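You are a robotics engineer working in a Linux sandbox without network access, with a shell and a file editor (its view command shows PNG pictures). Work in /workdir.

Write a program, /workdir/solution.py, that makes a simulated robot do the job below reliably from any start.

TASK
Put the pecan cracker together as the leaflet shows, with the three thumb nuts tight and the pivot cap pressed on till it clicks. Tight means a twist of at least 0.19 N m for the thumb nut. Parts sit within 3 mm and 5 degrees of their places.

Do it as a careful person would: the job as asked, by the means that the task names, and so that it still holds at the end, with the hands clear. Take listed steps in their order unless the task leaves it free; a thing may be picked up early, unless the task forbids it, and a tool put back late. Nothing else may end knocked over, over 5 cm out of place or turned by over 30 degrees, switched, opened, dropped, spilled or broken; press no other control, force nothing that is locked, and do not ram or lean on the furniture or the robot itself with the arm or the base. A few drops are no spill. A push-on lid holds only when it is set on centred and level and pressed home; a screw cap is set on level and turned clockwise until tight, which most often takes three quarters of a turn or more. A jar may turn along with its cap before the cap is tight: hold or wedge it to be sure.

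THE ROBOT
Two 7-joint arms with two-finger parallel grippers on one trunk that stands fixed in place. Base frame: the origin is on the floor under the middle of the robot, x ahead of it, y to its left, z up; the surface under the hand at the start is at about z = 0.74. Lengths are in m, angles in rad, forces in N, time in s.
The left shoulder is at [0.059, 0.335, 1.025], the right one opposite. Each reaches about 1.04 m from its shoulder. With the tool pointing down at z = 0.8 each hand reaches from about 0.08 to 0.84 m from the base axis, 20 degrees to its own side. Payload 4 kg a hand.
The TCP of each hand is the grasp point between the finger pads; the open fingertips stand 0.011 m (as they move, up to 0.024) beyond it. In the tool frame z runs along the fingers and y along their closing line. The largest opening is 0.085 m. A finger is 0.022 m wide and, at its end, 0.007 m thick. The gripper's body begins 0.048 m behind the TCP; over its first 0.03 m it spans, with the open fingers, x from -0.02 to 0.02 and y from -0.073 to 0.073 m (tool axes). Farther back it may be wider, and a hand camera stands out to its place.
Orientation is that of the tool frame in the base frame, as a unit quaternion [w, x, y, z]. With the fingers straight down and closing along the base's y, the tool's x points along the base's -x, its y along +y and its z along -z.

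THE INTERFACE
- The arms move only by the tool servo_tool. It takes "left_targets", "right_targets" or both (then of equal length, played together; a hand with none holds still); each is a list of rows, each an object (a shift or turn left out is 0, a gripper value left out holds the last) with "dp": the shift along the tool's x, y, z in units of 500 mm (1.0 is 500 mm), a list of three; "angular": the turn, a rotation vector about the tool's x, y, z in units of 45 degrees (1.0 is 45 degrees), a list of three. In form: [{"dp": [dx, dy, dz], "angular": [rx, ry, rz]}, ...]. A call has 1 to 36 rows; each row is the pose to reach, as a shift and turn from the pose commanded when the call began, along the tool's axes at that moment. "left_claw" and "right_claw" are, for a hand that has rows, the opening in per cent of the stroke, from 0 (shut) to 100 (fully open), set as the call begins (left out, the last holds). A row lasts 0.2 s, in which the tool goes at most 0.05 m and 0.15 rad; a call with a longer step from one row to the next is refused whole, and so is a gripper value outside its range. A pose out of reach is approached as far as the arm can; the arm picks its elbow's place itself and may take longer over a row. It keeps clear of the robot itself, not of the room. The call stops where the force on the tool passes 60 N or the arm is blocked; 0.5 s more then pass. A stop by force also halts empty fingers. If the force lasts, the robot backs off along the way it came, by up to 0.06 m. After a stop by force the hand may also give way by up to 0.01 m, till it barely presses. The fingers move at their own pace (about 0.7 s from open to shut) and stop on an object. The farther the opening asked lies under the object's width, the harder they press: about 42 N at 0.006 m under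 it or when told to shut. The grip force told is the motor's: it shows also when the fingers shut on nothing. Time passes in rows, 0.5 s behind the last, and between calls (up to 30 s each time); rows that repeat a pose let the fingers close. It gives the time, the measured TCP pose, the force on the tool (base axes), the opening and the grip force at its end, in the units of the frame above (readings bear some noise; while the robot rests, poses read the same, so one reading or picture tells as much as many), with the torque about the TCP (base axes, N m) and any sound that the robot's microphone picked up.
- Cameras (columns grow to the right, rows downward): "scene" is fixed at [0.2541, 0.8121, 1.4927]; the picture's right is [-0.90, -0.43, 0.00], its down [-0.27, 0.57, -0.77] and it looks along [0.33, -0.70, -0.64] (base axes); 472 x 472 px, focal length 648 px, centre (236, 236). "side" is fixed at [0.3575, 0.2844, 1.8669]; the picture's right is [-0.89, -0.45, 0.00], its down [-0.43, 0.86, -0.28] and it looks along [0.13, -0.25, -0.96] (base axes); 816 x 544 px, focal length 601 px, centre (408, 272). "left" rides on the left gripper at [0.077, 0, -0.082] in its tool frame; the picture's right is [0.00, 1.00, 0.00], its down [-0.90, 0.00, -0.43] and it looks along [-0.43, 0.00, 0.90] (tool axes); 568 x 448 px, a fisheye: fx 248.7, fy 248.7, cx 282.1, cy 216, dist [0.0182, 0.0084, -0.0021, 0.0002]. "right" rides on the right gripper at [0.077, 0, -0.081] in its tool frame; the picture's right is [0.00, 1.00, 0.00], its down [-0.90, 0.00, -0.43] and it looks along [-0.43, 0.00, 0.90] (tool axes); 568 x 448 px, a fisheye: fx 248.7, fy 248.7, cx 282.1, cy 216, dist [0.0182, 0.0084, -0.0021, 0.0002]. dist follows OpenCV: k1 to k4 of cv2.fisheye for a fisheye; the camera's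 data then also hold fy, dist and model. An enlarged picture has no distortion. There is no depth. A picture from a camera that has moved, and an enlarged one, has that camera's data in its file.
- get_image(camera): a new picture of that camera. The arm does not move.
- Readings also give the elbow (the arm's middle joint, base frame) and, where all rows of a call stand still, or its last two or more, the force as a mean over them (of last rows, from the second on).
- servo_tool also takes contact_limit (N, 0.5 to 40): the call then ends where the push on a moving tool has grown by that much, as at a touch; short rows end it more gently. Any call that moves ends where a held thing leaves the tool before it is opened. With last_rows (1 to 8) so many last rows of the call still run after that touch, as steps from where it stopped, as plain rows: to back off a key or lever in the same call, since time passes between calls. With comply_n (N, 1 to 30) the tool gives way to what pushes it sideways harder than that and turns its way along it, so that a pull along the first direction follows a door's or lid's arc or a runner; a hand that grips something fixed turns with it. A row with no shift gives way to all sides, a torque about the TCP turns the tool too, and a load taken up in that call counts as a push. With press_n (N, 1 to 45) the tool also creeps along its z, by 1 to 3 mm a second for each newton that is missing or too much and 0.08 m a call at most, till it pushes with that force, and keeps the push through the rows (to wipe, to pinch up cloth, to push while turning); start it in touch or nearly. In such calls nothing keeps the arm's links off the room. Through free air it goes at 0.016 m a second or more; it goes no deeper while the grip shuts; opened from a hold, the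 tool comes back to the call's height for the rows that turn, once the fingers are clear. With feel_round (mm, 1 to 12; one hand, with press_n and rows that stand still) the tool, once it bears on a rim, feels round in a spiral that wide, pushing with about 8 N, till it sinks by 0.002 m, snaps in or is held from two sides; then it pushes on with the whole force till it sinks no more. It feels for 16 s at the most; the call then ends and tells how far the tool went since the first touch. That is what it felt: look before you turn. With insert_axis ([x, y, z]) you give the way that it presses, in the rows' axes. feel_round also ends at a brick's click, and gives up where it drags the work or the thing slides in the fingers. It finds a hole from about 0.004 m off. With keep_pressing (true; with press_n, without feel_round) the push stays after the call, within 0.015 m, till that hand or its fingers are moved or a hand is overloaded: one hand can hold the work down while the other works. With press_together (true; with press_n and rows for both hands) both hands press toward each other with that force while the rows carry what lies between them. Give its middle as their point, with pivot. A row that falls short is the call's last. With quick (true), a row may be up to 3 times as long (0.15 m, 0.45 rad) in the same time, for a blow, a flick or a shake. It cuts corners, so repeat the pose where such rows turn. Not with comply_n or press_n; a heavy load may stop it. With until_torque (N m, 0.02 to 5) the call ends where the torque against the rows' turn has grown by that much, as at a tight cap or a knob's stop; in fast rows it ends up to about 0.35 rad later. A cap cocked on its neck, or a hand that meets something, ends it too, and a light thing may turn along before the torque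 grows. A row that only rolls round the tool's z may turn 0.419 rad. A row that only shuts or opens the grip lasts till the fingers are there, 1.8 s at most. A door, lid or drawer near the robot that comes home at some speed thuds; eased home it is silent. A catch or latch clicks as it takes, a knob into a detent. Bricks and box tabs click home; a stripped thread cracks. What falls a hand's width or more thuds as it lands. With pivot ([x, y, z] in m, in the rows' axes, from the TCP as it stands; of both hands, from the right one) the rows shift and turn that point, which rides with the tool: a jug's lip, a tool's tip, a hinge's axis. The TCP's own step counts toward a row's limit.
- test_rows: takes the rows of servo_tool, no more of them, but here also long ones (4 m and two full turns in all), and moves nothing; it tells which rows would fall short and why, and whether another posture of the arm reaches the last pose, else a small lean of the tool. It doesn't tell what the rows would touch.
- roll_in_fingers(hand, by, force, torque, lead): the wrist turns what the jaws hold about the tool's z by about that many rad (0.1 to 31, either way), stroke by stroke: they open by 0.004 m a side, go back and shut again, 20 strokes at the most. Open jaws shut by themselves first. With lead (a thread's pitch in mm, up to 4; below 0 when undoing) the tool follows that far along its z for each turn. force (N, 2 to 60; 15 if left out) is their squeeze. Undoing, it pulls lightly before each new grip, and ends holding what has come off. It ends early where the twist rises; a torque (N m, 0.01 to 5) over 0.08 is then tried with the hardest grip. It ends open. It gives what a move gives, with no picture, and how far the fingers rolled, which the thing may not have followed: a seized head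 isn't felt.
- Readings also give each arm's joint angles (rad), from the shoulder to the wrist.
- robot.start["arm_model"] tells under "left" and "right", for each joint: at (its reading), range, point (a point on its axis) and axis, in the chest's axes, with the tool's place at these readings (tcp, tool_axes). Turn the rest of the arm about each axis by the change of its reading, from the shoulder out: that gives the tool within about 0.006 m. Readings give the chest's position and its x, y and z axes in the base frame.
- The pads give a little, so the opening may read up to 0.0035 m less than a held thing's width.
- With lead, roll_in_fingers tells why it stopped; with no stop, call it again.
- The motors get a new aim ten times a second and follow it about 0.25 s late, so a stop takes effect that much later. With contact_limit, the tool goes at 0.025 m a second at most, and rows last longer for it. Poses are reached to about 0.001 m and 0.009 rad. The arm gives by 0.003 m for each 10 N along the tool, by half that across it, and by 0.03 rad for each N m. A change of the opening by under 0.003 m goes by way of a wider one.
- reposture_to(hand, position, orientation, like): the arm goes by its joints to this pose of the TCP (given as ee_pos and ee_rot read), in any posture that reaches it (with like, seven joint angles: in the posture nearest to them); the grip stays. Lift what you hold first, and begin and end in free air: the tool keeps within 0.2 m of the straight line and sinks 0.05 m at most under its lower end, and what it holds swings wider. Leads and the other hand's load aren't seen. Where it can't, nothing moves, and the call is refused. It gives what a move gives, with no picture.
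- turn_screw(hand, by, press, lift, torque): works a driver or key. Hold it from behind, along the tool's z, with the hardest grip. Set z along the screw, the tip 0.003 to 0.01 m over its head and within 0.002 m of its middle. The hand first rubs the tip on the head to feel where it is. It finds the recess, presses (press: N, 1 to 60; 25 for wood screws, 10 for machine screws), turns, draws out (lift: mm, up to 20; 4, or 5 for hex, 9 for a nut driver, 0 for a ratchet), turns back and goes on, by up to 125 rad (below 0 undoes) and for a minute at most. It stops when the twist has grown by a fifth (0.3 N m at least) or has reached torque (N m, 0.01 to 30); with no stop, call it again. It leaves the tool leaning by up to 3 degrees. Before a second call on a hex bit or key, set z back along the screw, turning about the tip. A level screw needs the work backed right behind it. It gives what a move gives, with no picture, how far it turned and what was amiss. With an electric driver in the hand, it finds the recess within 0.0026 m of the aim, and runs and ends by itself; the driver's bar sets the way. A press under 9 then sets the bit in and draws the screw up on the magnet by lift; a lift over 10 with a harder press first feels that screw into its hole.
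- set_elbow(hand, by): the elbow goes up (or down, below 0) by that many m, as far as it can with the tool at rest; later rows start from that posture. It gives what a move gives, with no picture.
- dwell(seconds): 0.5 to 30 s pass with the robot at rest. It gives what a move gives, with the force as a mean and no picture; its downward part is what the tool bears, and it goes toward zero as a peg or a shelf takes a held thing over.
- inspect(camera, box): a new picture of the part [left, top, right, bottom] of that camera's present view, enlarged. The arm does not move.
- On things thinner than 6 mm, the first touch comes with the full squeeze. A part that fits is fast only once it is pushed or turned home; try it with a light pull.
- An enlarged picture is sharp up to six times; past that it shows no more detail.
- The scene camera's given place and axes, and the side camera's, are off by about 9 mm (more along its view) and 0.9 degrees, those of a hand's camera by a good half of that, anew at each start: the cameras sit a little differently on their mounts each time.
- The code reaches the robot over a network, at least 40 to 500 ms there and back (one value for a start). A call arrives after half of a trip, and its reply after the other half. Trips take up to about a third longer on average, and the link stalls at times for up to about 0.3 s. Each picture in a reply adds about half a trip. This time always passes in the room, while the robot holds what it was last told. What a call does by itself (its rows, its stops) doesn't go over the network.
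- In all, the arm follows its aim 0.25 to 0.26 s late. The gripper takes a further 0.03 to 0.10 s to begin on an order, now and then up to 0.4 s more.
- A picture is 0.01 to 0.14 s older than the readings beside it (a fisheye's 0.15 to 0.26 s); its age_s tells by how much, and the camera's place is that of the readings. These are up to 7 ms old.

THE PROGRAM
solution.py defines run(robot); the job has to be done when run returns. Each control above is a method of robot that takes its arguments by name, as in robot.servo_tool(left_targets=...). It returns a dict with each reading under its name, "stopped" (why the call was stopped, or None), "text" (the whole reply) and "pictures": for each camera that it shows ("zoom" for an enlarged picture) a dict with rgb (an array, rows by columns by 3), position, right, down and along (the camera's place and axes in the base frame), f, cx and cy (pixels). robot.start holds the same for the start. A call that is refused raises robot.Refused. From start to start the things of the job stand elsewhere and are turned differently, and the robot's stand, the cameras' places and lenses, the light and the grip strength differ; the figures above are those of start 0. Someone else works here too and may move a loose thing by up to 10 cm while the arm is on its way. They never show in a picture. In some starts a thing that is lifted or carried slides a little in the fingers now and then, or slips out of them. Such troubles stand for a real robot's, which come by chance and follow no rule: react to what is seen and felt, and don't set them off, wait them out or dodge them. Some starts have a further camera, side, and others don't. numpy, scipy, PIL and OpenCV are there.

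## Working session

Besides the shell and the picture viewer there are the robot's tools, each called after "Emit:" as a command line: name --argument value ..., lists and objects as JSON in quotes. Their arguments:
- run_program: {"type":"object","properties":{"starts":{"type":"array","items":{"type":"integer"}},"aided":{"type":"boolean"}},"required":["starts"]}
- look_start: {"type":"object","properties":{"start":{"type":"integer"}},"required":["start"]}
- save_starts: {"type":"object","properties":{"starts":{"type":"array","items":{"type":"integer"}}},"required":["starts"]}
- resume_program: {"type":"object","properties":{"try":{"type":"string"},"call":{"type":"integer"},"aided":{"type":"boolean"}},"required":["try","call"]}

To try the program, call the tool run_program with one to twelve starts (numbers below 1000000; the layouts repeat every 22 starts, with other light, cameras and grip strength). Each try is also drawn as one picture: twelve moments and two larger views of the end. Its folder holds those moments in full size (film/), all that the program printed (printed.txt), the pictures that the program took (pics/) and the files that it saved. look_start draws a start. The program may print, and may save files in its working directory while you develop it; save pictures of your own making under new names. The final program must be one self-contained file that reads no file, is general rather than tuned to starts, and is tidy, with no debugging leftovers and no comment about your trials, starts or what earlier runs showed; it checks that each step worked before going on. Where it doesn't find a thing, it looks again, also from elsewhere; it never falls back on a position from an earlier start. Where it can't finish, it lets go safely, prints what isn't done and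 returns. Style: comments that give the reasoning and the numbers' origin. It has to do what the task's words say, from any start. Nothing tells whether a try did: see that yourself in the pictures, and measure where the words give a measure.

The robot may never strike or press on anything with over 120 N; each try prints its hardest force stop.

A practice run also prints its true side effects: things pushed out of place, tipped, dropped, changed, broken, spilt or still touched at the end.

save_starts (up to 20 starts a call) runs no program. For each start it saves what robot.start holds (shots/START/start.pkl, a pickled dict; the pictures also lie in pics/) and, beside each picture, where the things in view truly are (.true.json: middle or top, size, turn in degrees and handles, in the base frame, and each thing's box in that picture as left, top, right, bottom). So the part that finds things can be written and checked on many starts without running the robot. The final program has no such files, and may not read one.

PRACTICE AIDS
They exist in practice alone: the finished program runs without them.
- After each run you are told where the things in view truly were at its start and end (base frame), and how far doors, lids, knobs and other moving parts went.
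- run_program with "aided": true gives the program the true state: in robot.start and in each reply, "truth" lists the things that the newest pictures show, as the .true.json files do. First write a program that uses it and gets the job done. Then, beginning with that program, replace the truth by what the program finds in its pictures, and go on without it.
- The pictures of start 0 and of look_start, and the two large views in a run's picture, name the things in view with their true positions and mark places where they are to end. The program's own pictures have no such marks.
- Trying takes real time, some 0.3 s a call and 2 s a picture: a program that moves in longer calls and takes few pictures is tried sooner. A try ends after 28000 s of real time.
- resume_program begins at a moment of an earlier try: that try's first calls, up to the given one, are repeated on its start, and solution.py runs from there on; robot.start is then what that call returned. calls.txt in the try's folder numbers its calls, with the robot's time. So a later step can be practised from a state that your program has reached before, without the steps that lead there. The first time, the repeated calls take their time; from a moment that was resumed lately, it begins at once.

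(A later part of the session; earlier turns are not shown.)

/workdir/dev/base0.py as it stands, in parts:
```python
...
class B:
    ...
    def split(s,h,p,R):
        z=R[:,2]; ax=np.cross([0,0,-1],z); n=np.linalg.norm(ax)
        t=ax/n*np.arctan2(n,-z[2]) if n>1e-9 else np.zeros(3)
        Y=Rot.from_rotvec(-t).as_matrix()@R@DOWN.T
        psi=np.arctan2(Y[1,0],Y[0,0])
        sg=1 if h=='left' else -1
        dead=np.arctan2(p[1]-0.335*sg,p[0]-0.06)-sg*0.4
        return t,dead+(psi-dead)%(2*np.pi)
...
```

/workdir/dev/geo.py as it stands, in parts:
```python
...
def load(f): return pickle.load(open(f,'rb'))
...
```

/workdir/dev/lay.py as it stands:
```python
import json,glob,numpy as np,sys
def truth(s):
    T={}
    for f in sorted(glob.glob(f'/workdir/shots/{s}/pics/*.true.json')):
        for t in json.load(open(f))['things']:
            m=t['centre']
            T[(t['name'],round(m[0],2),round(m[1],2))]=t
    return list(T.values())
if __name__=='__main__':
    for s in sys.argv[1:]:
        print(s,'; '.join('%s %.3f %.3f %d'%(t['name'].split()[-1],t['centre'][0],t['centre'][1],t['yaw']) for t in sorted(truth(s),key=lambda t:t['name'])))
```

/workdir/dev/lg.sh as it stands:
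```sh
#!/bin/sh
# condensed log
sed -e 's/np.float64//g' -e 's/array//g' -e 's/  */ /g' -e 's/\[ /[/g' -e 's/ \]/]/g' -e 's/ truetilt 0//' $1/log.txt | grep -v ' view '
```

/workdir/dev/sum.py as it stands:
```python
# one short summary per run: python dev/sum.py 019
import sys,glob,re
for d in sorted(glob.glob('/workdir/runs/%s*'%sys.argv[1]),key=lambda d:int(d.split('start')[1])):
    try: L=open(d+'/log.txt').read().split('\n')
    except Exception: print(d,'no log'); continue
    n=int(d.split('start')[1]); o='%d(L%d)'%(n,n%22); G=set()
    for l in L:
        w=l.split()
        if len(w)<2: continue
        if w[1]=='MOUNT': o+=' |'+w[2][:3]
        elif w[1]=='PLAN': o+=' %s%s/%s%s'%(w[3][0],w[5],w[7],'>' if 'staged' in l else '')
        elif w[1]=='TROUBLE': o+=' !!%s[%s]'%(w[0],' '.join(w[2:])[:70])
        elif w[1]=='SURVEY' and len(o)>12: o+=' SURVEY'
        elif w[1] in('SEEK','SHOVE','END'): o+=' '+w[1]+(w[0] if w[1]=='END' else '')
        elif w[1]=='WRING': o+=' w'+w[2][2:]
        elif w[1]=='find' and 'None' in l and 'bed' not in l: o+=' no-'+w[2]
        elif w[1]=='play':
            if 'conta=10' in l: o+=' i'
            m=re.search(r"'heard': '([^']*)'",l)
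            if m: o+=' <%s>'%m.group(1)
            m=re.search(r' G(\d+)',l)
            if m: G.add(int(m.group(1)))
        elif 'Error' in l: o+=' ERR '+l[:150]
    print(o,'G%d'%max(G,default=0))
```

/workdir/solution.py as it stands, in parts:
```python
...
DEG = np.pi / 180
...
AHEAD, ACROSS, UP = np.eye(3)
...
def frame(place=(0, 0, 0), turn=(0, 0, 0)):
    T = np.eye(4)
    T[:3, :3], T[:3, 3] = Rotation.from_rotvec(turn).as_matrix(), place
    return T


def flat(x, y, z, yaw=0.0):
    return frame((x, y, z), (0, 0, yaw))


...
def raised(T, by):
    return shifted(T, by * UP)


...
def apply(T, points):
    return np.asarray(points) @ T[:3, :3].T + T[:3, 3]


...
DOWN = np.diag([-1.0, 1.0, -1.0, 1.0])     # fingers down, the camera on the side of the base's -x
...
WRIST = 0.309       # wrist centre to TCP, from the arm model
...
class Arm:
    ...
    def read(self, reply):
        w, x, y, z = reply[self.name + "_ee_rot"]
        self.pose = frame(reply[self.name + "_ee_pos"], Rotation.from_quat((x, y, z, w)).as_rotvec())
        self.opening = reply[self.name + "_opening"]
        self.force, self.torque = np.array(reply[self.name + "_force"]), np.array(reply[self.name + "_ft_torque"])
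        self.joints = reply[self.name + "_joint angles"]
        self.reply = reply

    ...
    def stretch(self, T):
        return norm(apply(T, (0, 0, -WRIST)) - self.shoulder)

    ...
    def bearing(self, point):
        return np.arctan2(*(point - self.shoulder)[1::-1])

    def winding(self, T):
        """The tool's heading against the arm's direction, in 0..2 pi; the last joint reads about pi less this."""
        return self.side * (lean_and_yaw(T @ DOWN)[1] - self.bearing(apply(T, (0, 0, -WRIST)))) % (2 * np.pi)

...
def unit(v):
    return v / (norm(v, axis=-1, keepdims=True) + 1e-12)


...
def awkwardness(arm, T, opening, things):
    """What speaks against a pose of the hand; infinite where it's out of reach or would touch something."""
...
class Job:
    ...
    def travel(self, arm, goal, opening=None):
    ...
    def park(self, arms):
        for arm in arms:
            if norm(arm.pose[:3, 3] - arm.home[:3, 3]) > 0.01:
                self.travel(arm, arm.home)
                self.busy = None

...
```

Emit:
run_program --starts '[220,222,225,228,236,237,238,241]' --aided true

```text
start 220: the program ran to its end; ended at 441 s after 115 calls; force stops 0; side effects: none; picture: runs/023_start220/film.png
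truly, at the start (base frame, m): cracker bed middle [0.65, 0.063, 0.769], turned -35.0 degrees; anvil block middle [0.714, 0.292, 0.753], turned -170.0 degrees; ram middle [0.78, 0.267, 0.76], turned -97.0 degrees; keeper plate middle [0.628, 0.243, 0.745], turned -116.0 degrees; cracker lever middle [0.806, -0.291, 0.76], turned -176.0 degrees; connecting bar middle [0.503, -0.113, 0.745], turned -34.0 degrees; shell guard middle [0.674, 0.396, 0.76], turned -59.0 degrees; thumb nut middle [0.672, -0.109, 0.747], turned 39.0 degrees; thumb nut middle [0.401, -0.224, 0.747], turned 168.0 degrees; thumb nut middle [0.462, -0.214, 0.747], turned 15.0 degrees; pivot cap middle [0.597, -0.137, 0.748], turned 15.0 degrees; parts tray middle [0.55, -0.29, 0.745], turned -90.0 degrees
truly, at the end (base frame, m): cracker bed middle [0.65, 0.063, 0.769], turned -35.0 degrees; anvil block middle [0.407, 0.018, 0.753], turned -94.0 degrees; ram middle [0.78, 0.267, 0.76], turned -97.0 degrees; keeper plate middle [0.628, 0.243, 0.745], turned -116.0 degrees; cracker lever middle [0.806, -0.291, 0.76], turned -176.0 degrees; connecting bar middle [0.503, -0.113, 0.745], turned -34.0 degrees; shell guard middle [0.674, 0.396, 0.76], turned -59.0 degrees; thumb nut middle [0.672, -0.109, 0.747], turned 39.0 degrees; thumb nut middle [0.401, -0.224, 0.747], turned 168.0 degrees; thumb nut middle [0.462, -0.214, 0.747], turned 15.0 degrees; pivot cap middle [0.597, -0.137, 0.748], turned 15.0 degrees; parts tray middle [0.55, -0.29, 0.745], turned -90.0 degrees
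Trouble: tumbled.
Trouble: the fingers met something on the way to the anvil.
Trouble: the fingers met something on the way to the anvil.
Trouble: the right arm was stopped on its way: out of reach.
Trouble: the right arm was stopped on its way: out of reach.
Trouble: the right arm was stopped on its way: out of reach.
Trouble: the right arm was stopped on its way: out of reach.
Trouble: the right arm was stopped on its way: out of reach.
Not done: anvil, nut, ram, keeper, nut, nut, lever, cap, bar, guard.

start 222: the simulator could not run this start; take another

start 225: the program ran to its end; ended at 506 s after 158 calls; force stops 0; side effects: none; picture: runs/023_start225/film.png
truly, at the start (base frame, m): cracker bed middle [0.656, 0.026, 0.769], turned -89.0 degrees; anvil block middle [0.538, 0.273, 0.753], turned -173.0 degrees; ram middle [0.441, 0.157, 0.76], turned 91.0 degrees; keeper plate middle [0.706, 0.239, 0.745], turned -62.0 degrees; cracker lever middle [0.783, -0.362, 0.76], turned -9.0 degrees; connecting bar middle [0.711, -0.165, 0.745], turned -21.0 degrees; shell guard middle [0.885, 0.334, 0.76], turned 103.0 degrees; thumb nut middle [0.506, -0.019, 0.747], turned -16.0 degrees; thumb nut middle [0.542, -0.375, 0.747], turned -130.0 degrees; thumb nut middle [0.402, -0.204, 0.751], turned -133.0 degrees; pivot cap middle [0.441, -0.013, 0.748], turned 142.0 degrees; parts tray middle [0.425, -0.198, 0.745], turned -85.0 degrees
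truly, at the end (base frame, m): cracker bed middle [0.656, 0.026, 0.769], turned -89.0 degrees; anvil block middle [0.666, 0.134, 0.767], turned -89.0 degrees; ram middle [0.441, 0.157, 0.76], turned 91.0 degrees; keeper plate middle [0.706, 0.239, 0.745], turned -62.0 degrees; cracker lever middle [0.783, -0.362, 0.76], turned -9.0 degrees; connecting bar middle [0.711, -0.165, 0.745], turned -21.0 degrees; shell guard middle [0.885, 0.334, 0.76], turned 103.0 degrees; thumb nut middle [0.399, 0.03, 0.747], turned -104.0 degrees; thumb nut middle [0.542, -0.375, 0.747], turned -130.0 degrees; thumb nut middle [0.402, -0.204, 0.751], turned -133.0 degrees; pivot cap middle [0.515, -0.068, 0.748], turned 143.0 degrees; parts tray middle [0.425, -0.198, 0.745], turned -85.0 degrees
Trouble: tumbled.
Trouble: the fingers met something on the way to the anvil.
Trouble: tumbled.
Trouble: the right arm was stopped on its way: out of reach.
Trouble: the right arm was stopped on its way: out of reach.
Trouble: the right arm was stopped on its way: out of reach.
Trouble: the right arm was stopped on its way: out of reach.
Trouble: the right arm was stopped on its way: out of reach.
Trouble: the right arm was stopped on its way: out of reach.
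Trouble: the right arm was stopped on its way: out of reach.
Trouble: the right arm was stopped on its way: out of reach.
Trouble: the right arm was stopped on its way: out of reach.
Trouble: the right arm was stopped on its way: out of reach.
Not done: nut, ram, keeper, nut, nut, lever, cap, bar, guard.

start 228: the program ran to its end; ended at 345 s after 91 calls; force stops 0; side effects: ck anvil is still touched; picture: runs/023_start228/film.png
truly, at the start (base frame, m): cracker bed middle [0.495, -0.074, 0.769], turned 16.0 degrees; anvil block middle [0.726, 0.244, 0.753], turned -109.0 degrees; ram middle [0.566, 0.281, 0.76], turned -104.0 degrees; keeper plate middle [0.735, 0.051, 0.745], turned 66.0 degrees; cracker lever middle [0.785, -0.466, 0.76], turned -109.0 degrees; connecting bar middle [0.445, -0.441, 0.745], turned 94.0 degrees; shell guard middle [0.738, -0.047, 0.76], turned 110.0 degrees; thumb nut middle [0.589, -0.225, 0.747], turned -132.0 degrees; thumb nut middle [0.698, -0.25, 0.747], turned -61.0 degrees; thumb nut middle [0.62, -0.297, 0.749], turned 83.0 degrees; pivot cap middle [0.468, -0.244, 0.748], turned -44.0 degrees; parts tray middle [0.577, -0.366, 0.745], turned -76.0 degrees
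truly, at the end (base frame, m): cracker bed middle [0.495, -0.074, 0.769], turned 16.0 degrees; anvil block middle [0.366, 0.024, 0.809], turned 83.0 degrees; ram middle [0.566, 0.281, 0.76], turned -104.0 degrees; keeper plate middle [0.735, 0.051, 0.745], turned 66.0 degrees; cracker lever middle [0.785, -0.466, 0.76], turned -109.0 degrees; connecting bar middle [0.445, -0.441, 0.745], turned 94.0 degrees; shell guard middle [0.738, -0.047, 0.76], turned 110.0 degrees; thumb nut middle [0.589, -0.225, 0.747], turned -132.0 degrees; thumb nut middle [0.698, -0.25, 0.747], turned -61.0 degrees; thumb nut middle [0.62, -0.297, 0.749], turned 83.0 degrees; pivot cap middle [0.468, -0.244, 0.748], turned -44.0 degrees
Trouble: tumbled.
Trouble: the right arm was stopped on its way: out of reach.
Trouble: the right arm was stopped on its way: out of reach.
Trouble: the right arm was stopped on its way: out of reach.
Trouble: the right arm was stopped on its way: out of reach.
Trouble: the right arm was stopped on its way: out of reach.
Trouble: the right arm was stopped on its way: out of reach.
Trouble: the right arm was stopped on its way: out of reach.
Trouble: the right arm was stopped on its way: out of reach.
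Trouble: the right arm was stopped on its way: out of reach.
Trouble: the right arm was stopped on its way: out of reach.
Not done: anvil, nut, ram, keeper, nut, nut, lever, cap, bar, guard.

start 236: the simulator could not run this start; take another

start 237: the program ran to its end; ended at 508 s after 165 calls; force stops 0; side effects: none; picture: runs/023_start237/film.png
truly, at the start (base frame, m): cracker bed middle [0.406, 0.123, 0.769], turned 66.0 degrees; anvil block middle [0.578, -0.016, 0.753], turned 25.0 degrees; ram middle [0.678, -0.146, 0.76], turned 49.0 degrees; keeper plate middle [0.681, 0.077, 0.745], turned 178.0 degrees; cracker lever middle [0.776, -0.127, 0.76], turned 83.0 degrees; connecting bar middle [0.533, -0.213, 0.745], turned -33.0 degrees; shell guard middle [0.698, 0.205, 0.76], turned -60.0 degrees; thumb nut middle [0.44, -0.337, 0.747], turned 135.0 degrees; thumb nut middle [0.666, -0.362, 0.747], turned 53.0 degrees; thumb nut middle [0.446, -0.43, 0.747], turned 72.0 degrees; pivot cap middle [0.638, -0.457, 0.748], turned 145.0 degrees; parts tray middle [0.55, -0.39, 0.745], turned -90.0 degrees
truly, at the end (base frame, m): cracker bed middle [0.406, 0.123, 0.769], turned 66.0 degrees; anvil block middle [0.352, 0.03, 0.767], turned 66.0 degrees; ram middle [0.678, -0.146, 0.76], turned 49.0 degrees; keeper plate middle [0.681, 0.077, 0.745], turned 178.0 degrees; cracker lever middle [0.776, -0.127, 0.76], turned 83.0 degrees; connecting bar middle [0.533, -0.213, 0.745], turned -33.0 degrees; shell guard middle [0.698, 0.205, 0.76], turned -60.0 degrees; thumb nut middle [0.46, -0.06, 0.747], turned 129.0 degrees; thumb nut middle [0.666, -0.362, 0.747], turned 53.0 degrees; thumb nut middle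 [0.446, -0.43, 0.747], turned 72.0 degrees; pivot cap middle [0.638, -0.457, 0.748], turned 145.0 degrees; parts tray middle [0.55, -0.39, 0.745], turned -90.0 degrees
Trouble: tumbled.
Trouble: tumbled.
Trouble: the left arm was stopped on its way: out of reach.
Trouble: the left arm was stopped on its way: out of reach.
Trouble: the left arm was stopped on its way: out of reach.
Trouble: the left arm was stopped on its way: out of reach.
Trouble: the left arm was stopped on its way: out of reach.
Trouble: the left arm was stopped on its way: out of reach.
Trouble: the left arm was stopped on its way: out of reach.
Trouble: the left arm was stopped on its way: out of reach.
Trouble: the left arm was stopped on its way: out of reach.
Trouble: the left arm was stopped on its way: out of reach.
Not done: nut, ram, keeper, nut, nut, lever, cap, bar, guard.

start 238: the program ran to its end; ended at 461 s after 150 calls; force stops 0; side effects: none; picture: runs/023_start238/film.png
truly, at the start (base frame, m): cracker bed middle [0.51, -0.008, 0.769], turned -8.0 degrees; anvil block middle [0.558, 0.276, 0.753], turned -134.0 degrees; ram middle [0.67, 0.203, 0.76], turned -176.0 degrees; keeper plate middle [0.774, -0.01, 0.745], turned 172.0 degrees; cracker lever middle [0.754, -0.258, 0.76], turned -88.0 degrees; connecting bar middle [0.67, -0.233, 0.745], turned 44.0 degrees; shell guard middle [0.419, 0.132, 0.76], turned -36.0 degrees; thumb nut middle [0.781, -0.111, 0.747], turned -14.0 degrees; thumb nut middle [0.363, -0.217, 0.747], turned 64.0 degrees; thumb nut middle [0.64, -0.326, 0.747], turned -171.0 degrees; pivot cap middle [0.706, -0.065, 0.748], turned 35.0 degrees; parts tray middle [0.55, -0.29, 0.745], turned -90.0 degrees
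truly, at the end (base frame, m): 
Trouble: tumbled.
Trouble: tumbled.
Trouble: the left arm was stopped on its way: out of reach.
Trouble: the left arm was stopped on its way: out of reach.
Trouble: the left arm was stopped on its way: out of reach.
Trouble: the left arm was stopped on its way: out of reach.
Trouble: the left arm was stopped on its way: out of reach.
Trouble: the left arm was stopped on its way: out of reach.
Trouble: the left arm was stopped on its way: out of reach.
Trouble: the left arm was stopped on its way: out of reach.
Trouble: the left arm was stopped on its way: out of reach.
Trouble: the left arm was stopped on its way: out of reach.
Not done: nut, ram, keeper, nut, nut, lever, cap, bar, guard.

start 241: the program ran to its end; ended at 459 s after 138 calls; force stops 0; side effects: none; picture: runs/023_start241/film.png
truly, at the start (base frame, m): cracker bed middle [0.45, 0.038, 0.769], turned 79.0 degrees; anvil block middle [0.711, 0.075, 0.753], turned -89.0 degrees; ram middle [0.697, 0.241, 0.76], turned -37.0 degrees; keeper plate middle [0.784, 0.229, 0.745], turned -27.0 degrees; cracker lever middle [0.728, -0.129, 0.76], turned -164.0 degrees; connecting bar middle [0.621, 0.062, 0.745], turned -174.0 degrees; shell guard middle [0.578, 0.286, 0.76], turned -120.0 degrees; thumb nut middle [0.745, -0.4, 0.747], turned 119.0 degrees; thumb nut middle [0.412, -0.254, 0.747], turned -97.0 degrees; thumb nut middle [0.697, -0.007, 0.747], turned -21.0 degrees; pivot cap middle [0.744, -0.291, 0.748], turned 109.0 degrees; parts tray middle [0.55, -0.29, 0.745], turned -90.0 degrees
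truly, at the end (base frame, m): cracker bed middle [0.45, 0.038, 0.769], turned 79.0 degrees; anvil block middle [0.341, 0.06, 0.761], turned 9.0 degrees; ram middle [0.697, 0.241, 0.76], turned -37.0 degrees; keeper plate middle [0.784, 0.229, 0.745], turned -27.0 degrees; cracker lever middle [0.728, -0.129, 0.76], turned -164.0 degrees; connecting bar middle [0.621, 0.062, 0.745], turned -174.0 degrees; shell guard middle [0.578, 0.286, 0.76], turned -120.0 degrees; thumb nut middle [0.745, -0.4, 0.747], turned 119.0 degrees; thumb nut middle [0.412, -0.254, 0.747], turned -97.0 degrees; thumb nut middle [0.697, -0.007, 0.747], turned -21.0 degrees; pivot cap middle [0.744, -0.291, 0.748], turned 109.0 degrees; parts tray middle [0.55, -0.29, 0.745], turned -90.0 degrees
Trouble: tumbled.
Trouble: the right arm was stopped on its way: out of reach.
Trouble: the left arm was stopped on its way: out of reach.
Trouble: the left arm was stopped on its way: out of reach.
Trouble: the left arm was stopped on its way: out of reach.
Trouble: the left arm was stopped on its way: out of reach.
Trouble: the left arm was stopped on its way: out of reach.
Trouble: the left arm was stopped on its way: out of reach.
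Not done: anvil, nut, ram, keeper, nut, nut, lever, cap, bar, guard.
```

```bash
cd /workdir && python dev/sum.py 023 | cut -c1-330; for s in 220 225 237 241; do echo == $s; dev/lg.sh runs/023_start$s | grep -m2 -B3 -A1 "out of reach" | cut -c1-420 | head -8; done; ls runs/023*222* runs/023*236* 2>&1 | head
```

```text
220(L0) |anv l0/0> !!349[tumbled] SURVEY |anv r2/65> !!772[the fingers met something on the way to the anvil] SURVEY |anv l0/0 r3/65> !!1077[the fingers met something on the way to the anvil] SURVEY !!1083[the right arm was stopped on its way: out of reach] SURVEY !!1085[the right arm was stopped on its way: out of reach] SURVEY
222(L2) |anv l0/12> !!291[the anvil slipped out of the fingers] SURVEY |anv l2/0> !!719[the fingers met something on the way to the anvil] SURVEY |anv r0/4 i |nut l0/0> !!1065[the nut slipped out of the fingers] SURVEY |nut r0/8 i w23 w26 w22 |ram l0/0> !!1466[tumbled] SURVEY |ram r0/0 i |kee l1/4 !!1598[the fingers didn't close
225(L5) |anv !!284[tumbled] SURVEY |anv r2/65> !!707[the fingers met something on the way to the anvil] SURVEY |anv l3/65> l0/0 i |nut !!1115[tumbled] SURVEY !!1119[the right arm was stopped on its way: out of reach] SURVEY !!1121[the right arm was stopped on its way: out of reach] SURVEY !!1123[the right arm was stopped on its 
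228(L8) |anv l0/0> !!325[tumbled] SURVEY |anv l2/65> r2/65> r2/65> !!845[the right arm was stopped on its way: out of reach] !!847[the right arm was stopped on its way: out of reach] !!850[the right arm was stopped on its way: out of reach] !!853[the right arm was stopped on its way: out of reach] !!856[the right arm was stopped
236(L16) no-leaflet |anv l0/0> !!325[tumbled] SURVEY |anv r2/65> r2/65> r0/22 i |nut r0/0> !!1036[tumbled] SURVEY |nut r0/12 !!1129[the right arm was stopped on its way: out of reach] SURVEY |nut r0/12 !!1206[the right arm was stopped on its way: out of reach] SURVEY |nut r0/12 i w07 w04 w04 w05 w05 w05 w05 w05 w05 w04 w04 w07 w
237(L17) |anv r0/0> !!307[tumbled] SURVEY |anv r2/0> l2/65> r2/65> l0/0 i |nut !!1001[tumbled] SURVEY !!1006[the left arm was stopped on its way: out of reach] SURVEY !!1009[the left arm was stopped on its way: out of reach] SURVEY !!1011[the left arm was stopped on its way: out of reach] SURVEY !!1013[the left arm was stopped o
238(L18) |anv l0/0> !!336[tumbled] SURVEY |anv l2/65> l2/65> r0/0 i |nut !!988[tumbled] SURVEY !!992[the left arm was stopped on its way: out of reach] SURVEY !!994[the left arm was stopped on its way: out of reach] SURVEY !!996[the left arm was stopped on its way: out of reach] SURVEY !!998[the left arm was stopped on its way: 
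241(L21) |anv l0/0> !!332[tumbled] SURVEY |anv l2/0> r2/65> !!786[the right arm was stopped on its way: out of reach] SURVEY |anv l2/65> !!1036[the left arm was stopped on its way: out of reach] SURVEY !!1049[the left arm was stopped on its way: out of reach] SURVEY !!1060[the left arm was stopped on its way: out of reach] SURVE
== 220
1073 fit#458 see_loose anvil v [32] q 0.15 seen 0.21 moved [-0.62 0.19 -0.] [-0.06 0.01 1.65] lean 89.9 err [16.05 -16.07 15.] yaw 69 truetilt 180
1073 fit#459 see_loose anvil v [32] q 0.14 seen 0.22 moved [-0.55 0.18 -0.] [-0.06 0.01 1.66] lean 89.9 err [16.11 -16.08 15.] yaw 127 truetilt 180
1076 play r 2 t=399 goal [397.1 19.1 801.5] off [-0.16 1.18 1.53] 0.5 open 60.5 G0 F [0.1 -0.9 -0.8] M [0. -0.03 0.01] q7 -3.1 
1077 play r 13 t=400 goal [397.1 19.1 761.5] off [-0.26 1.28 41.93] 0.5 open 60.5 G0 F [-0.7 -0.4 0.1] M [0. -0.03 0.] q7 -3.1 conta=8 STOP out of reach 
1077 TEXT right hand out of reach, approached as far as the arm can: row 1 (row 1: the arm would meet the robot's body; short by 0.005 m and 0.017 rad) | right joints allow a turn about the tool's z of: [0.0, -6.109]
1077 TROUBLE the fingers met something on the way to the anvil
== 225
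1115 play r 3 t=464 goal [381.9 29.5 819.8] off [0.06 -0.24 -0.51] 0.2 open 41.5 G0 F [0.2 0.3 0.2] M [-0.01 -0.04 0.] q7 -0.0 
1116 play r 4 t=465 goal [381.9 29.5 879.8] off [1.06 -1.31 1.04] 0.2 open 41.5 G0 F [0.1 0.5 0.] M [0.01 -0.02 0.02] q7 0.2 
1116 SURVEY nut call 130
1119 play r 35 t=472 goal [690. -290. 1080.] off [-150.8 157.5 -96.9] 90.8 open 85.2 G0 F [0. 0.3 0.7] M [-0.01 -0.02 0.04] q7 3.1 STOP out of reach 
1119 TEXT right hand out of reach, approached as far as the arm can: row 17 (row 17: joint 7 at its end (1 is at the shoulder); short by 0.004 m and 0.035 rad) | right joints allow a turn about the tool's z of: [6.283, 0.0]
1119 TROUBLE the right arm was stopped on its way: out of reach
== 237
1002 play l 3 t=468 goal [445.2 -60. 821.5] off [1.04 -0.22 -0.18] 0.1 open 41.6 G0 F [0. 0.1 0.5] M [-0.01 -0.01 -0.01] q7 0.2 
1003 play l 4 t=469 goal [445.3 -60. 881.5] off [0.42 0.9 -0.77] 0.1 open 41.6 G0 F [0.1 0.2 -0.5] M [-0.02 0.02 0.] q7 0.3 
1003 SURVEY nut call 137
1006 play l 32 t=477 goal [400. 450. 1080.] off [14.3 -173.4 -68.2] 52.3 open 41.6 G0 F [0.2 0. 0.] M [0.02 0. -0.01] q7 3.1 STOP out of reach 
1006 TEXT left hand out of reach, approached as far as the arm can: row 20 (row 20: joint 6, 7 at its end (1 is at the shoulder); short by 0.017 m and 0.087 rad) | left joints allow a turn about the tool's z of: [0.0, -6.283]
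1006 TROUBLE the left arm was stopped on its way: out of reach
== 241
 773 fit#190 see_loose anvil v [23] q 0.65 seen 0.24 moved [0.03 0.04 0.14] [-0.01 0.05 -0.1] lean 89.9 err [19.71 3.39 15.14] yaw -69 truetilt 90
 775 PLAN anvil right grip 2 tilt 65 cost 0.7 staged
 782 play l 18 t=264 goal [400. 450. 1080.] off [-0.1 -0.4 0.1] 0.5 open 85.2 G0 F [0.5 -1.1 0.2] M [-0.02 0. 0.03] q7 2.7 
 786 play r 31 t=274 goal [327.4 57.9 822.2] off [27.79 -190.83 98.65] 55.5 open 85.3 G0 F [0.6 -0.2 -0.5] M [0.06 -0.01 0.02] q7 -1.2 STOP out of reach 
 786 TEXT right hand out of reach, approached as far as the arm can: row 18 (row 18: joint 4 at its end (1 is at the shoulder); short by 0.01 m and 0.052 rad) | right joints allow a turn about the tool's z of: [4.538, -0.873]
 786 TROUBLE the right arm was stopped on its way: out of reach
runs/023_start222:
log.txt
pics
printed.txt
solution.py

runs/023_start236:
log.txt
pics
printed.txt
```

```bash
cd /workdir && python dev/sum.py 023 | grep "^222\|^236" | sed 's/the right arm was stopped on its way: //g' | cut -c300-1500; tail -n 3 runs/023_start222/log.txt runs/023_start236/log.txt | cut -c1-250; cat runs/023*/log.txt | grep "TEXT" | sed 's/.*(row [0-9]*: //; s/; short.*//' | sort | uniq -c; python - <<'E'
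import pickle,glob
f=glob.glob('/workdir/shots/*/start.pkl')[0]; S=pickle.load(open(f,'rb'))
import pprint; pprint.pprint(S['arm_model']['left'],width=200,compact=True); pprint.pprint(S['arm_model']['right'],width=200,compact=True)
E
```

```text
!!1598[the fingers didn't close on the keeper] SURVEY |kee l0/0> r1/0 i |nut !!1735[tumbled] SURVEY |nut l2/65> r0/0 i w21 w25 w30 |nut r0/0 i w25 w28 w19 w23 |lev r1/0 i |cap r0/0> !!2388[the cap isn't where it was] SURVEY |cap l2/65> r2/65> r0/0 i i <snap> |bar r0/0 i SHOVE i |gua l0/0> G26
5 w06 w06 w07 w05 w06 w06 w05 w06 w05 !!2340[the nut doesn't get tight] SURVEY |nut w05 G36
==> runs/023_start222/log.txt <==
2625   play l 3 t=2173 goal [400.1  29.4 773.9] off [ 0.48 -0.02 -0.32] 0.3 open 54.0 G0 F [-0.6  1.7 -0.3] M [-0.02 -0.01  0.01] q7 0.9   
2626   play l 4 t=2175 goal [400.2  29.4 833.8] off [ 0.48  0.11 -1.04] 0.3 open 54.0 G0 F [ 0.4 -0.2 -0.2] M [ 0.02 -0.01  0.01] q7 0.9   
2628   play l 19 t=2180 goal [ 400.  450. 1080.] off [ 0.2 -0.7  0.4] 0.3 open 54.0 G0 F [ 0.1 -0.8 -0.4] M [ 0.02 -0.02  0.  ] q7 2.8   

==> runs/023_start236/log.txt <==
2625   play l 3 t=1988 goal [748.8   3.6 809.8] off [-0.35  1.03  0.36] 0.2 open 26.1 G35 F [-3.4  2.5  2.1] M [0.05 0.02 0.05] q7 -1.0   
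2631   play l 22 t=1993 goal [751.2   9.  809.5] off [-0.74  0.09  0.36] 0.3 open 26.1 G35 F [-3.4  3.4  0.4] M [ 0.01 -0.01  0.01] q7 1.0 until=0.15  
2634   play l 24 t=1999 goal [748.7   3.7 809.8] off [-0.04 -1.39  0.47] 0.4 open 33.8 G0 F [-0.2  0.9  1.1] M [ 0.01 -0.01 -0.01] q7 -1.0   
      1  291      TEXT left joints allow a turn about the tool's z of: [4.189, -4.189] | stopped in row 26 (left hand): the held thing left the tool; the commanded pose is now the measured one
      1 1065      TEXT left joints allow a turn about the tool's z of: [4.014, -4.014] | stopped in row 22 (left hand): the held thing left the tool; the commanded pose is now the measured one
      7 joint 1 at its end (1 is at the shoulder)
      3 joint 1, 6 at its end (1 is at the shoulder)
      1 joint 1, 6, 7 at its end (1 is at the shoulder)
      5 joint 1, 7 at its end (1 is at the shoulder)
      1 joint 3, 5 at its end (1 is at the shoulder)
      9 joint 3, 7 at its end (1 is at the shoulder)
      1 joint 4 at its end (1 is at the shoulder)
     38 joint 6, 7 at its end (1 is at the shoulder)
    158 joint 7 at its end (1 is at the shoulder)
      2 the arm would meet the robot's body
{'at': [-0.08482, 0.17139, -0.49864, 1.56294, 0.08255, 1.42838, 2.72167],
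 'axis': [[0.0, 0.0, -1.0], [-0.0846, 0.9964, 0.0], [0.1699, 0.0144, 0.9854], [0.3953, 0.9149, -0.0815], [0.904, -0.4032, -0.1421], [0.4073, 0.9133, 0.0001], [0.0, 0.0001, -1.0]],
 'point': [[0.06, 0.33, -0.1284], [0.0595, 0.3354, 0.0], [0.0947, 0.3447, 0.2073], [0.128, 0.3419, 0.4151], [0.3139, 0.2521, 0.386], [0.4096, 0.2092, 0.371], [0.4095, 0.2091, 0.2035]],
 'range': [[-3.05433, 3.05433], [-2.19911, 2.19911], [-3.05433, 3.05433], [0.03491, 2.53073], [-3.05433, 3.05433], [-2.04204, 2.04204], [-3.05433, 3.05433]],
 'slides': [False, False, False, False, False, False, False],
 'tcp': [0.4095, 0.2091, 0.0615],
 'tool_axes': [[-1.0, -0.0004, 0.0], [-0.0004, 1.0, 0.0001], [0.0, 0.0001, -1.0]]}
{'at': [-0.19216, 0.30892, -0.81542, 1.50954, 0.2255, 1.41895, 2.50804],
 'axis': [[0.0, 0.0, 1.0], [0.191, 0.9816, 0.0], [-0.2984, 0.0581, -0.9527], [-0.5499, 0.8054, 0.2214], [-0.7969, -0.5853, 0.1498], [-0.5919, 0.806, 0.0003], [-0.0011, -0.0011, 1.0]],
 'point': [[0.06, -0.33, -0.1284], [0.059, -0.3353, 0.0], [0.1205, -0.3537, 0.2004], [0.1798, -0.3608, 0.4023], [0.3424, -0.2337, 0.3725], [0.4267, -0.1716, 0.3566], [0.4268, -0.1712, 0.1891]],
 'range': [[-3.05433, 3.05433], [-2.19911, 2.19911], [-3.05433, 3.05433], [0.03491, 2.53073], [-3.05433, 3.05433], [-2.04204, 2.04204], [-3.05433, 3.05433]],
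 'slides': [False, False, False, False, False, False, False],
 'tcp': [0.4269, -0.1711, 0.0471],
 'tool_axes': [[-1.0, 0.0, -0.0011], [0.0, 1.0, 0.0011], [0.0011, 0.0011, -1.0]]}
```

```bash
cd /workdir && ls runs/023_start225 runs/023_start225/pics | head -20; sed -n '100,104p' runs/023_start225/calls.txt | cut -c1-300; dev/lg.sh runs/023_start225 | grep -v " fit#\| find" | sed -n '/TUMBLE nut/,/out of reach/p' | cut -c1-200 | awk '{print $1,$2,$3,$4,$7,$8,$9,$(NF-1),$NF}' | head -40; cat dev/reach.py
```

```text
runs/023_start225:
calls.txt
film
film.png
log.txt
pics
printed.txt
rec.pkl
solution.py

runs/023_start225/pics:
000_left.json
000_left.png
000_right.json
000_right.png
000_scene.json
000_scene.png
000_side.json
000_side.png
004_zoom.json
100 391.9 s servo_tool
101 393.6 s servo_tool
102 395.2 s servo_tool
103 396.9 s servo_tool
104 397.2 s inspect
1066 TUMBLE nut [((1.0), ((0.0), (0.0), (-1.0))] (0.0), (-1.0))]
1068 play l 14 [510.4 -10.5 828.1] q7 -0.8
1071 play l 2 [510.9 -9.8 808.1] q7 -0.7
1072 play l 12 [510.9 -9.8 768.1] -0.7 conta=8
1073 play l 3 [511. -9.8 768.1] q7 -0.7
1073 SET_DOWN call 109    call 109
1083 play l 32 [370.7 21. 802.3] q7 1.7
1086 play l 1 [371.2 21.1 777.6] q7 1.7
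1089 play l 13 [371.2 21.1 761.6] as was
1090 play l 3 [370.7 21.8 764.3] q7 1.7
1091 play l 4 [370.7 21.8 824.3] q7 1.6
1093 play l 21 [400. 450. 1080.] q7 2.2
1097 play r 39 [369.5 -14.5 827.9] q7 -1.6
1099 play r 2 [369. -12.1 808.] q7 -1.6
1101 play r 13 [369. -12.1 768.] -1.5 conta=8
1102 play r 3 [368.8 -12. 768.3] q7 -1.5
1102 SET_DOWN call 122    call 122
1108 play r 28 [382.1 29.5 801.3] q7 -0.1
1111 play r 1 [381.9 29.7 775.8] q7 -0.1
1113 play r 13 [381.9 29.7 759.8] -0.1 conta=5
1114 play r 3 [381.9 29.6 759.8] q7 -0.1
1115 play r 4 [381.9 29.6 819.9] q7 -0.0
1115 TROUBLE tumbled     TROUBLE tumbled
1115 CLEAR_HAND call 128    call 128
1115 play r 3 [381.9 29.5 819.8] q7 -0.0
1116 play r 4 [381.9 29.5 879.8] q7 0.2
1116 SURVEY nut call    call 130
1119 play r 35 [690. -290. 1080.] of reach
import sys; sys.path.insert(0,'/workdir/dev')
from lay import *
S={'L':np.array([0.059,0.335]),'R':np.array([0.059,-0.335])}
for s in range(22):
    T=truth(s); b=[t for t in T if 'bed' in t['name']][0]
    a=np.radians(b['yaw']); R=np.array([[np.cos(a),-np.sin(a)],[np.sin(a),np.cos(a)]])
    o='%2d bed %.2f %5.2f %4d |'%(s,*b['centre'][:2],b['yaw'])
    for n,p in dict(A=(-113,12),k1=(-10,40),k2=(-10,-16),piv=(84,-18),bar=(54,12)).items():
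        X=np.array(b['centre'][:2])+R@p/1000
        o+=' %s %.2f/%.2f'%(n,*[np.linalg.norm(X-S[h]) for h in 'LR'])
    o+=' | far:'
    for t in T:
        if 'bed' in t['name'] or 'tray' in t['name'] or 'leaf' in t['name']: continue
        X=np.array(t['centre'][:2]); d={h:np.linalg.norm(X-S[h]) for h in 'LR'}; h=min(d,key=d.get)
        if d[h]>0.715:
            rad=np.degrees(np.arctan2(*(X-S[h])[::-1])); ya=t['yaw']+(90 if 'keeper' in t['name'] else 0)
            o+=' %s %s%.2f a%d'%(t['name'].split()[-1],h,d[h],abs((ya-rad+90)%180-90))
    print(o)
```

```bash
cd /workdir && cat src/p[1-5].py > solution.py && cat >> solution.py <<'E'

np.set_printoptions(precision=2,suppress=True,linewidth=200)
def swivel(arm):
    w=apply(arm.pose,(0,0,-WRIST))-arm.shoulder; e=np.array(arm.reply[arm.name+'_elbow'])-arm.shoulder; u=unit(w)
    up=unit(UP-u*u[2]); out=arm.side*np.cross(up,u); return np.arctan2(e@out,e@up)/DEG
def run(robot):
    job=Job(robot); job.park(job.arms); rng=np.random.default_rng(3); L=open('log.txt','w')
    def st(arm,tag): print(tag,'q',np.array(arm.joints),'sw %.0f'%swivel(arm),'w %.2f'%(np.pi-arm.winding(arm.pose)),'t %.0f'%arm.reply['t'],file=L)
    for arm in job.arms:
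        st(arm,arm.name+' home'); home=list(arm.joints)
        for k in range(6):
            while True:
                T=flat(rng.uniform(.34,.6),rng.uniform(-.1,.3)*arm.side,.83,rng.uniform(0,6.3))@frame(turn=(0,65*DEG,0))@DOWN
                if awkwardness(arm,T,.04,[])<1: break
            P=flat(.4,0,.83,arm.bearing(np.array([.4,0,0]))+np.pi)@frame(turn=(0,-25*DEG,0))@DOWN
            V=flat(.6,0,.85,arm.bearing(np.array([.6,0,0]))+arm.side*1.5)@DOWN
            wrist=apply(T,(0,0,-WRIST)); print('--',T[:3,3],'inward %.2f stretch %.2f'%(T[:2,2]@unit((arm.shoulder-wrist)[:2]),arm.stretch(T)),file=L)
            for tag,G in ('steep',raised(T,.06)),('put',raised(P,.06)),('vert',raised(V,.06)):
                try: job.travel(arm,G); st(arm,tag)
                except Trouble as e:
                    st(arm,tag+' FAIL '+arm.reply['text'].split('(row')[1][:50]); break
            arm.read(robot.set_elbow(hand=arm.name,by=0.3)); arm.aim=arm.pose; st(arm,'elbow')
            q=Rotation.from_matrix(arm.home[:3,:3]).as_quat()[[3,0,1,2]]
            try:
                r=robot.reposture_to(hand=arm.name,position=arm.home[:3,3].tolist(),orientation=q.tolist(),like=home); arm.read(r); arm.aim=arm.pose; st(arm,'repost')
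                if k==0: print([l for l in r['text'].split('\n') if not l.startswith(('left_','right_','chest'))],file=L)
            except robot.Refused as e: print('refused',e,file=L)
    L.close()
E
```

```text
(no output)
```

Emit:
run_program --starts '[220]'

```text
start 220: the program ran to its end; ended at 301 s after 63 calls; force stops 0; side effects: none; picture: runs/024_start220/film.png
truly, at the start (base frame, m): cracker bed middle [0.65, 0.063, 0.769], turned -35.0 degrees; anvil block middle [0.714, 0.292, 0.753], turned -170.0 degrees; ram middle [0.78, 0.267, 0.76], turned -97.0 degrees; keeper plate middle [0.628, 0.243, 0.745], turned -116.0 degrees; cracker lever middle [0.806, -0.291, 0.76], turned -176.0 degrees; connecting bar middle [0.503, -0.113, 0.745], turned -34.0 degrees; shell guard middle [0.674, 0.396, 0.76], turned -59.0 degrees; thumb nut middle [0.672, -0.109, 0.747], turned 39.0 degrees; thumb nut middle [0.401, -0.224, 0.747], turned 168.0 degrees; thumb nut middle [0.462, -0.214, 0.747], turned 15.0 degrees; pivot cap middle [0.597, -0.137, 0.748], turned 15.0 degrees; parts tray middle [0.55, -0.29, 0.745], turned -90.0 degrees
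truly, at the end (base frame, m): cracker bed middle [0.65, 0.063, 0.769], turned -35.0 degrees; anvil block middle [0.714, 0.292, 0.753], turned -170.0 degrees; ram middle [0.78, 0.267, 0.76], turned -97.0 degrees; keeper plate middle [0.628, 0.243, 0.745], turned -116.0 degrees; cracker lever middle [0.806, -0.291, 0.76], turned -176.0 degrees; connecting bar middle [0.503, -0.113, 0.745], turned -34.0 degrees; shell guard middle [0.674, 0.396, 0.76], turned -59.0 degrees; thumb nut middle [0.672, -0.109, 0.747], turned 39.0 degrees; thumb nut middle [0.401, -0.224, 0.747], turned 168.0 degrees; thumb nut middle [0.462, -0.214, 0.747], turned 15.0 degrees; pivot cap middle [0.597, -0.137, 0.748], turned 15.0 degrees; parts tray middle [0.55, -0.29, 0.745], turned -90.0 degrees
```

```bash
cd /workdir && cat runs/024*/log.txt | sed 's/  */ /g' | cut -c1-220
```

```text
left home q [-0.56 0.13 -0.25 1.61 0.04 1.41 2.74] sw 4 w 2.78 t 3
-- [0.59 0.02 0.83] inward -0.46 stretch 0.43
steep q [-0.33 0.97 -0.7 1.92 -1.86 0.48 2.98] sw 33 w 1.04 t 13
put q [ 0.99 0.88 0.47 1.16 -0.28 1.61 0.23] sw -20 w -0.01 t 19
vert q [ 0.61 0.89 0.15 0.92 -0.12 1.35 1.71] sw -5 w 1.64 t 24
elbow q [ 0.61 0.89 0.15 0.92 -0.12 1.35 1.71] sw -5 w 1.64 t 25
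repost q [-0.5 0.13 -0.18 1.61 0.02 1.41 2.76] sw 3 w 2.78 t 29
['t: 28.9']
-- [ 0.58 -0.02 0.83] inward 0.26 stretch 0.65
steep q [ 1.2 1.18 0.43 1.01 0.71 1.38 -2.08] sw -21 w -1.86 t 38
put q [ 0.6 0.89 -0.36 1.13 0.23 1.59 -0.17] sw 19 w 0.00 t 45
vert q [ 0.31 0.98 -0.69 0.9 0.57 1.42 1.36] sw 35 w 1.64 t 50
elbow q [ 0.47 0.9 -0.22 0.91 0.18 1.35 1.55] sw 13 w 1.64 t 52
repost q [-0.5 0.13 -0.18 1.62 0.02 1.4 2.76] sw 3 w 2.78 t 57
-- [0.57 0.01 0.83] inward -0.12 stretch 0.50
steep q [ 1.49 1.01 0.73 1.72 0.96 0.66 -2.29] sw -34 w -1.44 t 65
put q [ 0.65 0.88 -0.25 1.13 0.15 1.59 -0.12] sw 12 w 0.00 t 71
vert q [ 0.34 0.95 -0.56 0.89 0.46 1.4 1.41] sw 29 w 1.64 t 76
elbow q [ 0.44 0.91 -0.28 0.9 0.23 1.35 1.52] sw 14 w 1.64 t 78
repost q [-0.52 0.13 -0.2 1.61 0.02 1.4 2.75] sw 3 w 2.78 t 82
-- [ 0.44 -0.07 0.83] inward 0.07 stretch 0.49
steep q [-0.08 1. -0.59 1.69 -0.89 0.88 2.34] sw 29 w 1.65 t 87
put q [ 0.9 0.86 0.28 1.15 -0.16 1.59 0.13] sw -10 w 0.00 t 93
vert q [ 0.52 0.9 -0.06 0.89 0.05 1.36 1.62] sw 5 w 1.65 t 98
elbow q [ 0.52 0.9 -0.06 0.89 0.05 1.36 1.62] sw 5 w 1.65 t 99
repost q [-0.53 0.13 -0.22 1.61 0.02 1.4 2.75] sw 4 w 2.78 t 104
-- [0.52 0.05 0.83] inward 0.09 stretch 0.49
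steep q [ 1.35 0.92 0.4 1.73 1.04 1. -2.45] sw -17 w -1.67 t 112
put q [ 0.59 0.9 -0.41 1.13 0.26 1.61 -0.2 ] sw 20 w -0.00 t 118
vert q [ 0.29 0.99 -0.74 0.89 0.61 1.44 1.35] sw 37 w 1.64 t 123
elbow q [ 0.43 0.91 -0.31 0.9 0.25 1.36 1.51] sw 16 w 1.64 t 125
repost q [-0.52 0.13 -0.21 1.62 0.03 1.4 2.75] sw 4 w 2.78 t 130
-- [ 0.48 -0.02 0.83] inward -0.37 stretch 0.38
steep q [ 0.71 0.92 -0.68 2.1 1.96 1.52 -2.7 ] sw 31 w -1.15 t 139
put q [ 0.34 1.13 -1.15 1.11 0.76 1.8 -0.55] sw 59 w 0.01 t 144
vert q [ 0.17 1.2 -1.38 0.9 1.16 1.66 1.14] sw 73 w 1.65 t 149
elbow q [ 0.43 0.91 -0.29 0.91 0.23 1.35 1.52] sw 15 w 1.65 t 152
repost q [-0.52 0.13 -0.21 1.61 0.03 1.4 2.75] sw 3 w 2.78 t 157
right home q [-0.94 0.17 -0.71 1.6 0.11 1.41 2.67] sw 9 w 2.79 t 7
-- [0.48 0.02 0.83] inward -0.19 stretch 0.42
steep q [-0.49 1.2 -1.08 1.96 -0.8 0.23 2.26] sw 56 w 1.36 t 162
put q [ 0.83 0.85 0.14 1.15 -0.09 1.58 0.07] sw -5 w 0.00 t 167
vert q [ 0.48 0.9 -0.18 0.9 0.15 1.36 1.56] sw 10 w 1.64 t 172
elbow q [ 0.48 0.9 -0.18 0.9 0.15 1.36 1.56] sw 10 w 1.64 t 174
repost q [-0.89 0.16 -0.64 1.61 0.1 1.4 2.68] sw 9 w 2.78 t 178
['t: 178.3']
-- [ 0.58 -0.13 0.83] inward 0.11 stretch 0.52
steep q [-0.57 1.1 -0.77 1.58 -0.62 0.86 2.13] sw 40 w 1.69 t 184
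put q [ 0.79 0.85 0.05 1.15 -0.03 1.58 0.03] sw -0 w 0.00 t 189
vert q [ 0.44 0.91 -0.27 0.9 0.22 1.36 1.53] sw 15 w 1.64 t 194
elbow q [ 0.44 0.91 -0.27 0.9 0.22 1.36 1.53] sw 15 w 1.64 t 195
repost q [-0.9 0.17 -0.66 1.61 0.1 1.4 2.67] sw 9 w 2.78 t 200
-- [ 0.59 -0.24 0.83] inward 0.29 stretch 0.56
steep q [-0.7 1.1 -0.66 1.45 -0.57 1.12 2.16] sw 34 w 1.89 t 205
put q [ 0.78 0.85 0.03 1.14 -0.02 1.58 0.02] sw 0 w 0.00 t 210
vert q [ 0.43 0.92 -0.32 0.89 0.25 1.36 1.51] sw 17 w 1.64 t 216
elbow q [ 0.52 0.89 -0.07 0.9 0.05 1.35 1.61] sw 5 w 1.64 t 217
repost q [-0.91 0.17 -0.67 1.6 0.1 1.41 2.67] sw 9 w 2.78 t 222
-- [0.49 0.06 0.83] inward 0.02 stretch 0.52
steep q [ 1.17 0.93 -0.11 1.62 1.36 1.3 -2.52] sw 6 w -1.59 t 231
put q [ 0.43 0.99 -0.79 1.12 0.51 1.67 -0.38] sw 39 w -0.00 t 236
vert q [ 0.22 1.1 -1.09 0.88 0.91 1.55 1.22] sw 56 w 1.64 t 241
elbow q [ 0.49 0.9 -0.15 0.91 0.12 1.35 1.58] sw 9 w 1.64 t 244
repost q [-0.91 0.17 -0.67 1.6 0.1 1.41 2.67] sw 10 w 2.78 t 249
-- [0.6 0.04 0.83] inward -0.74 stretch 0.41
steep q [ 1.41 0.98 0.85 2.03 -0.26 -0.53 -0.62] sw -38 w -0.60 t 257
put q [ 0.89 0.86 0.26 1.14 -0.15 1.59 0.13] sw -10 w 0.00 t 262
vert q [ 0.52 0.89 -0.07 0.92 0.06 1.34 1.61] sw 5 w 1.64 t 267
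elbow q [ 0.52 0.89 -0.07 0.92 0.06 1.34 1.61] sw 5 w 1.64 t 268
repost q [-0.92 0.17 -0.68 1.6 0.1 1.41 2.67] sw 10 w 2.79 t 273
-- [0.57 0.08 0.83] inward -0.89 stretch 0.38
steep q [ 0.38 0.87 -0.54 2.09 -0.4 -1. 0.53] sw 24 w -0.20 t 279
put q [ 0.42 1.01 -0.85 1.12 -2.6 -1.7 2.73] sw 43 w -0.00 t 286
vert FAIL 8: joint 6, 7 at its end (1 is at the shoulder); q [ 0.26 1.38 -1.76 1.04 -1.81 -2.05 3.06] sw 95 w 0.62 t 288
elbow q [ 0.26 1.38 -1.75 1.04 -1.81 -2.05 3.06] sw 95 w 0.62 t 290
repost q [-0.89 0.17 -0.64 1.6 0.1 1.41 2.67] sw 9 w 2.78 t 301
```

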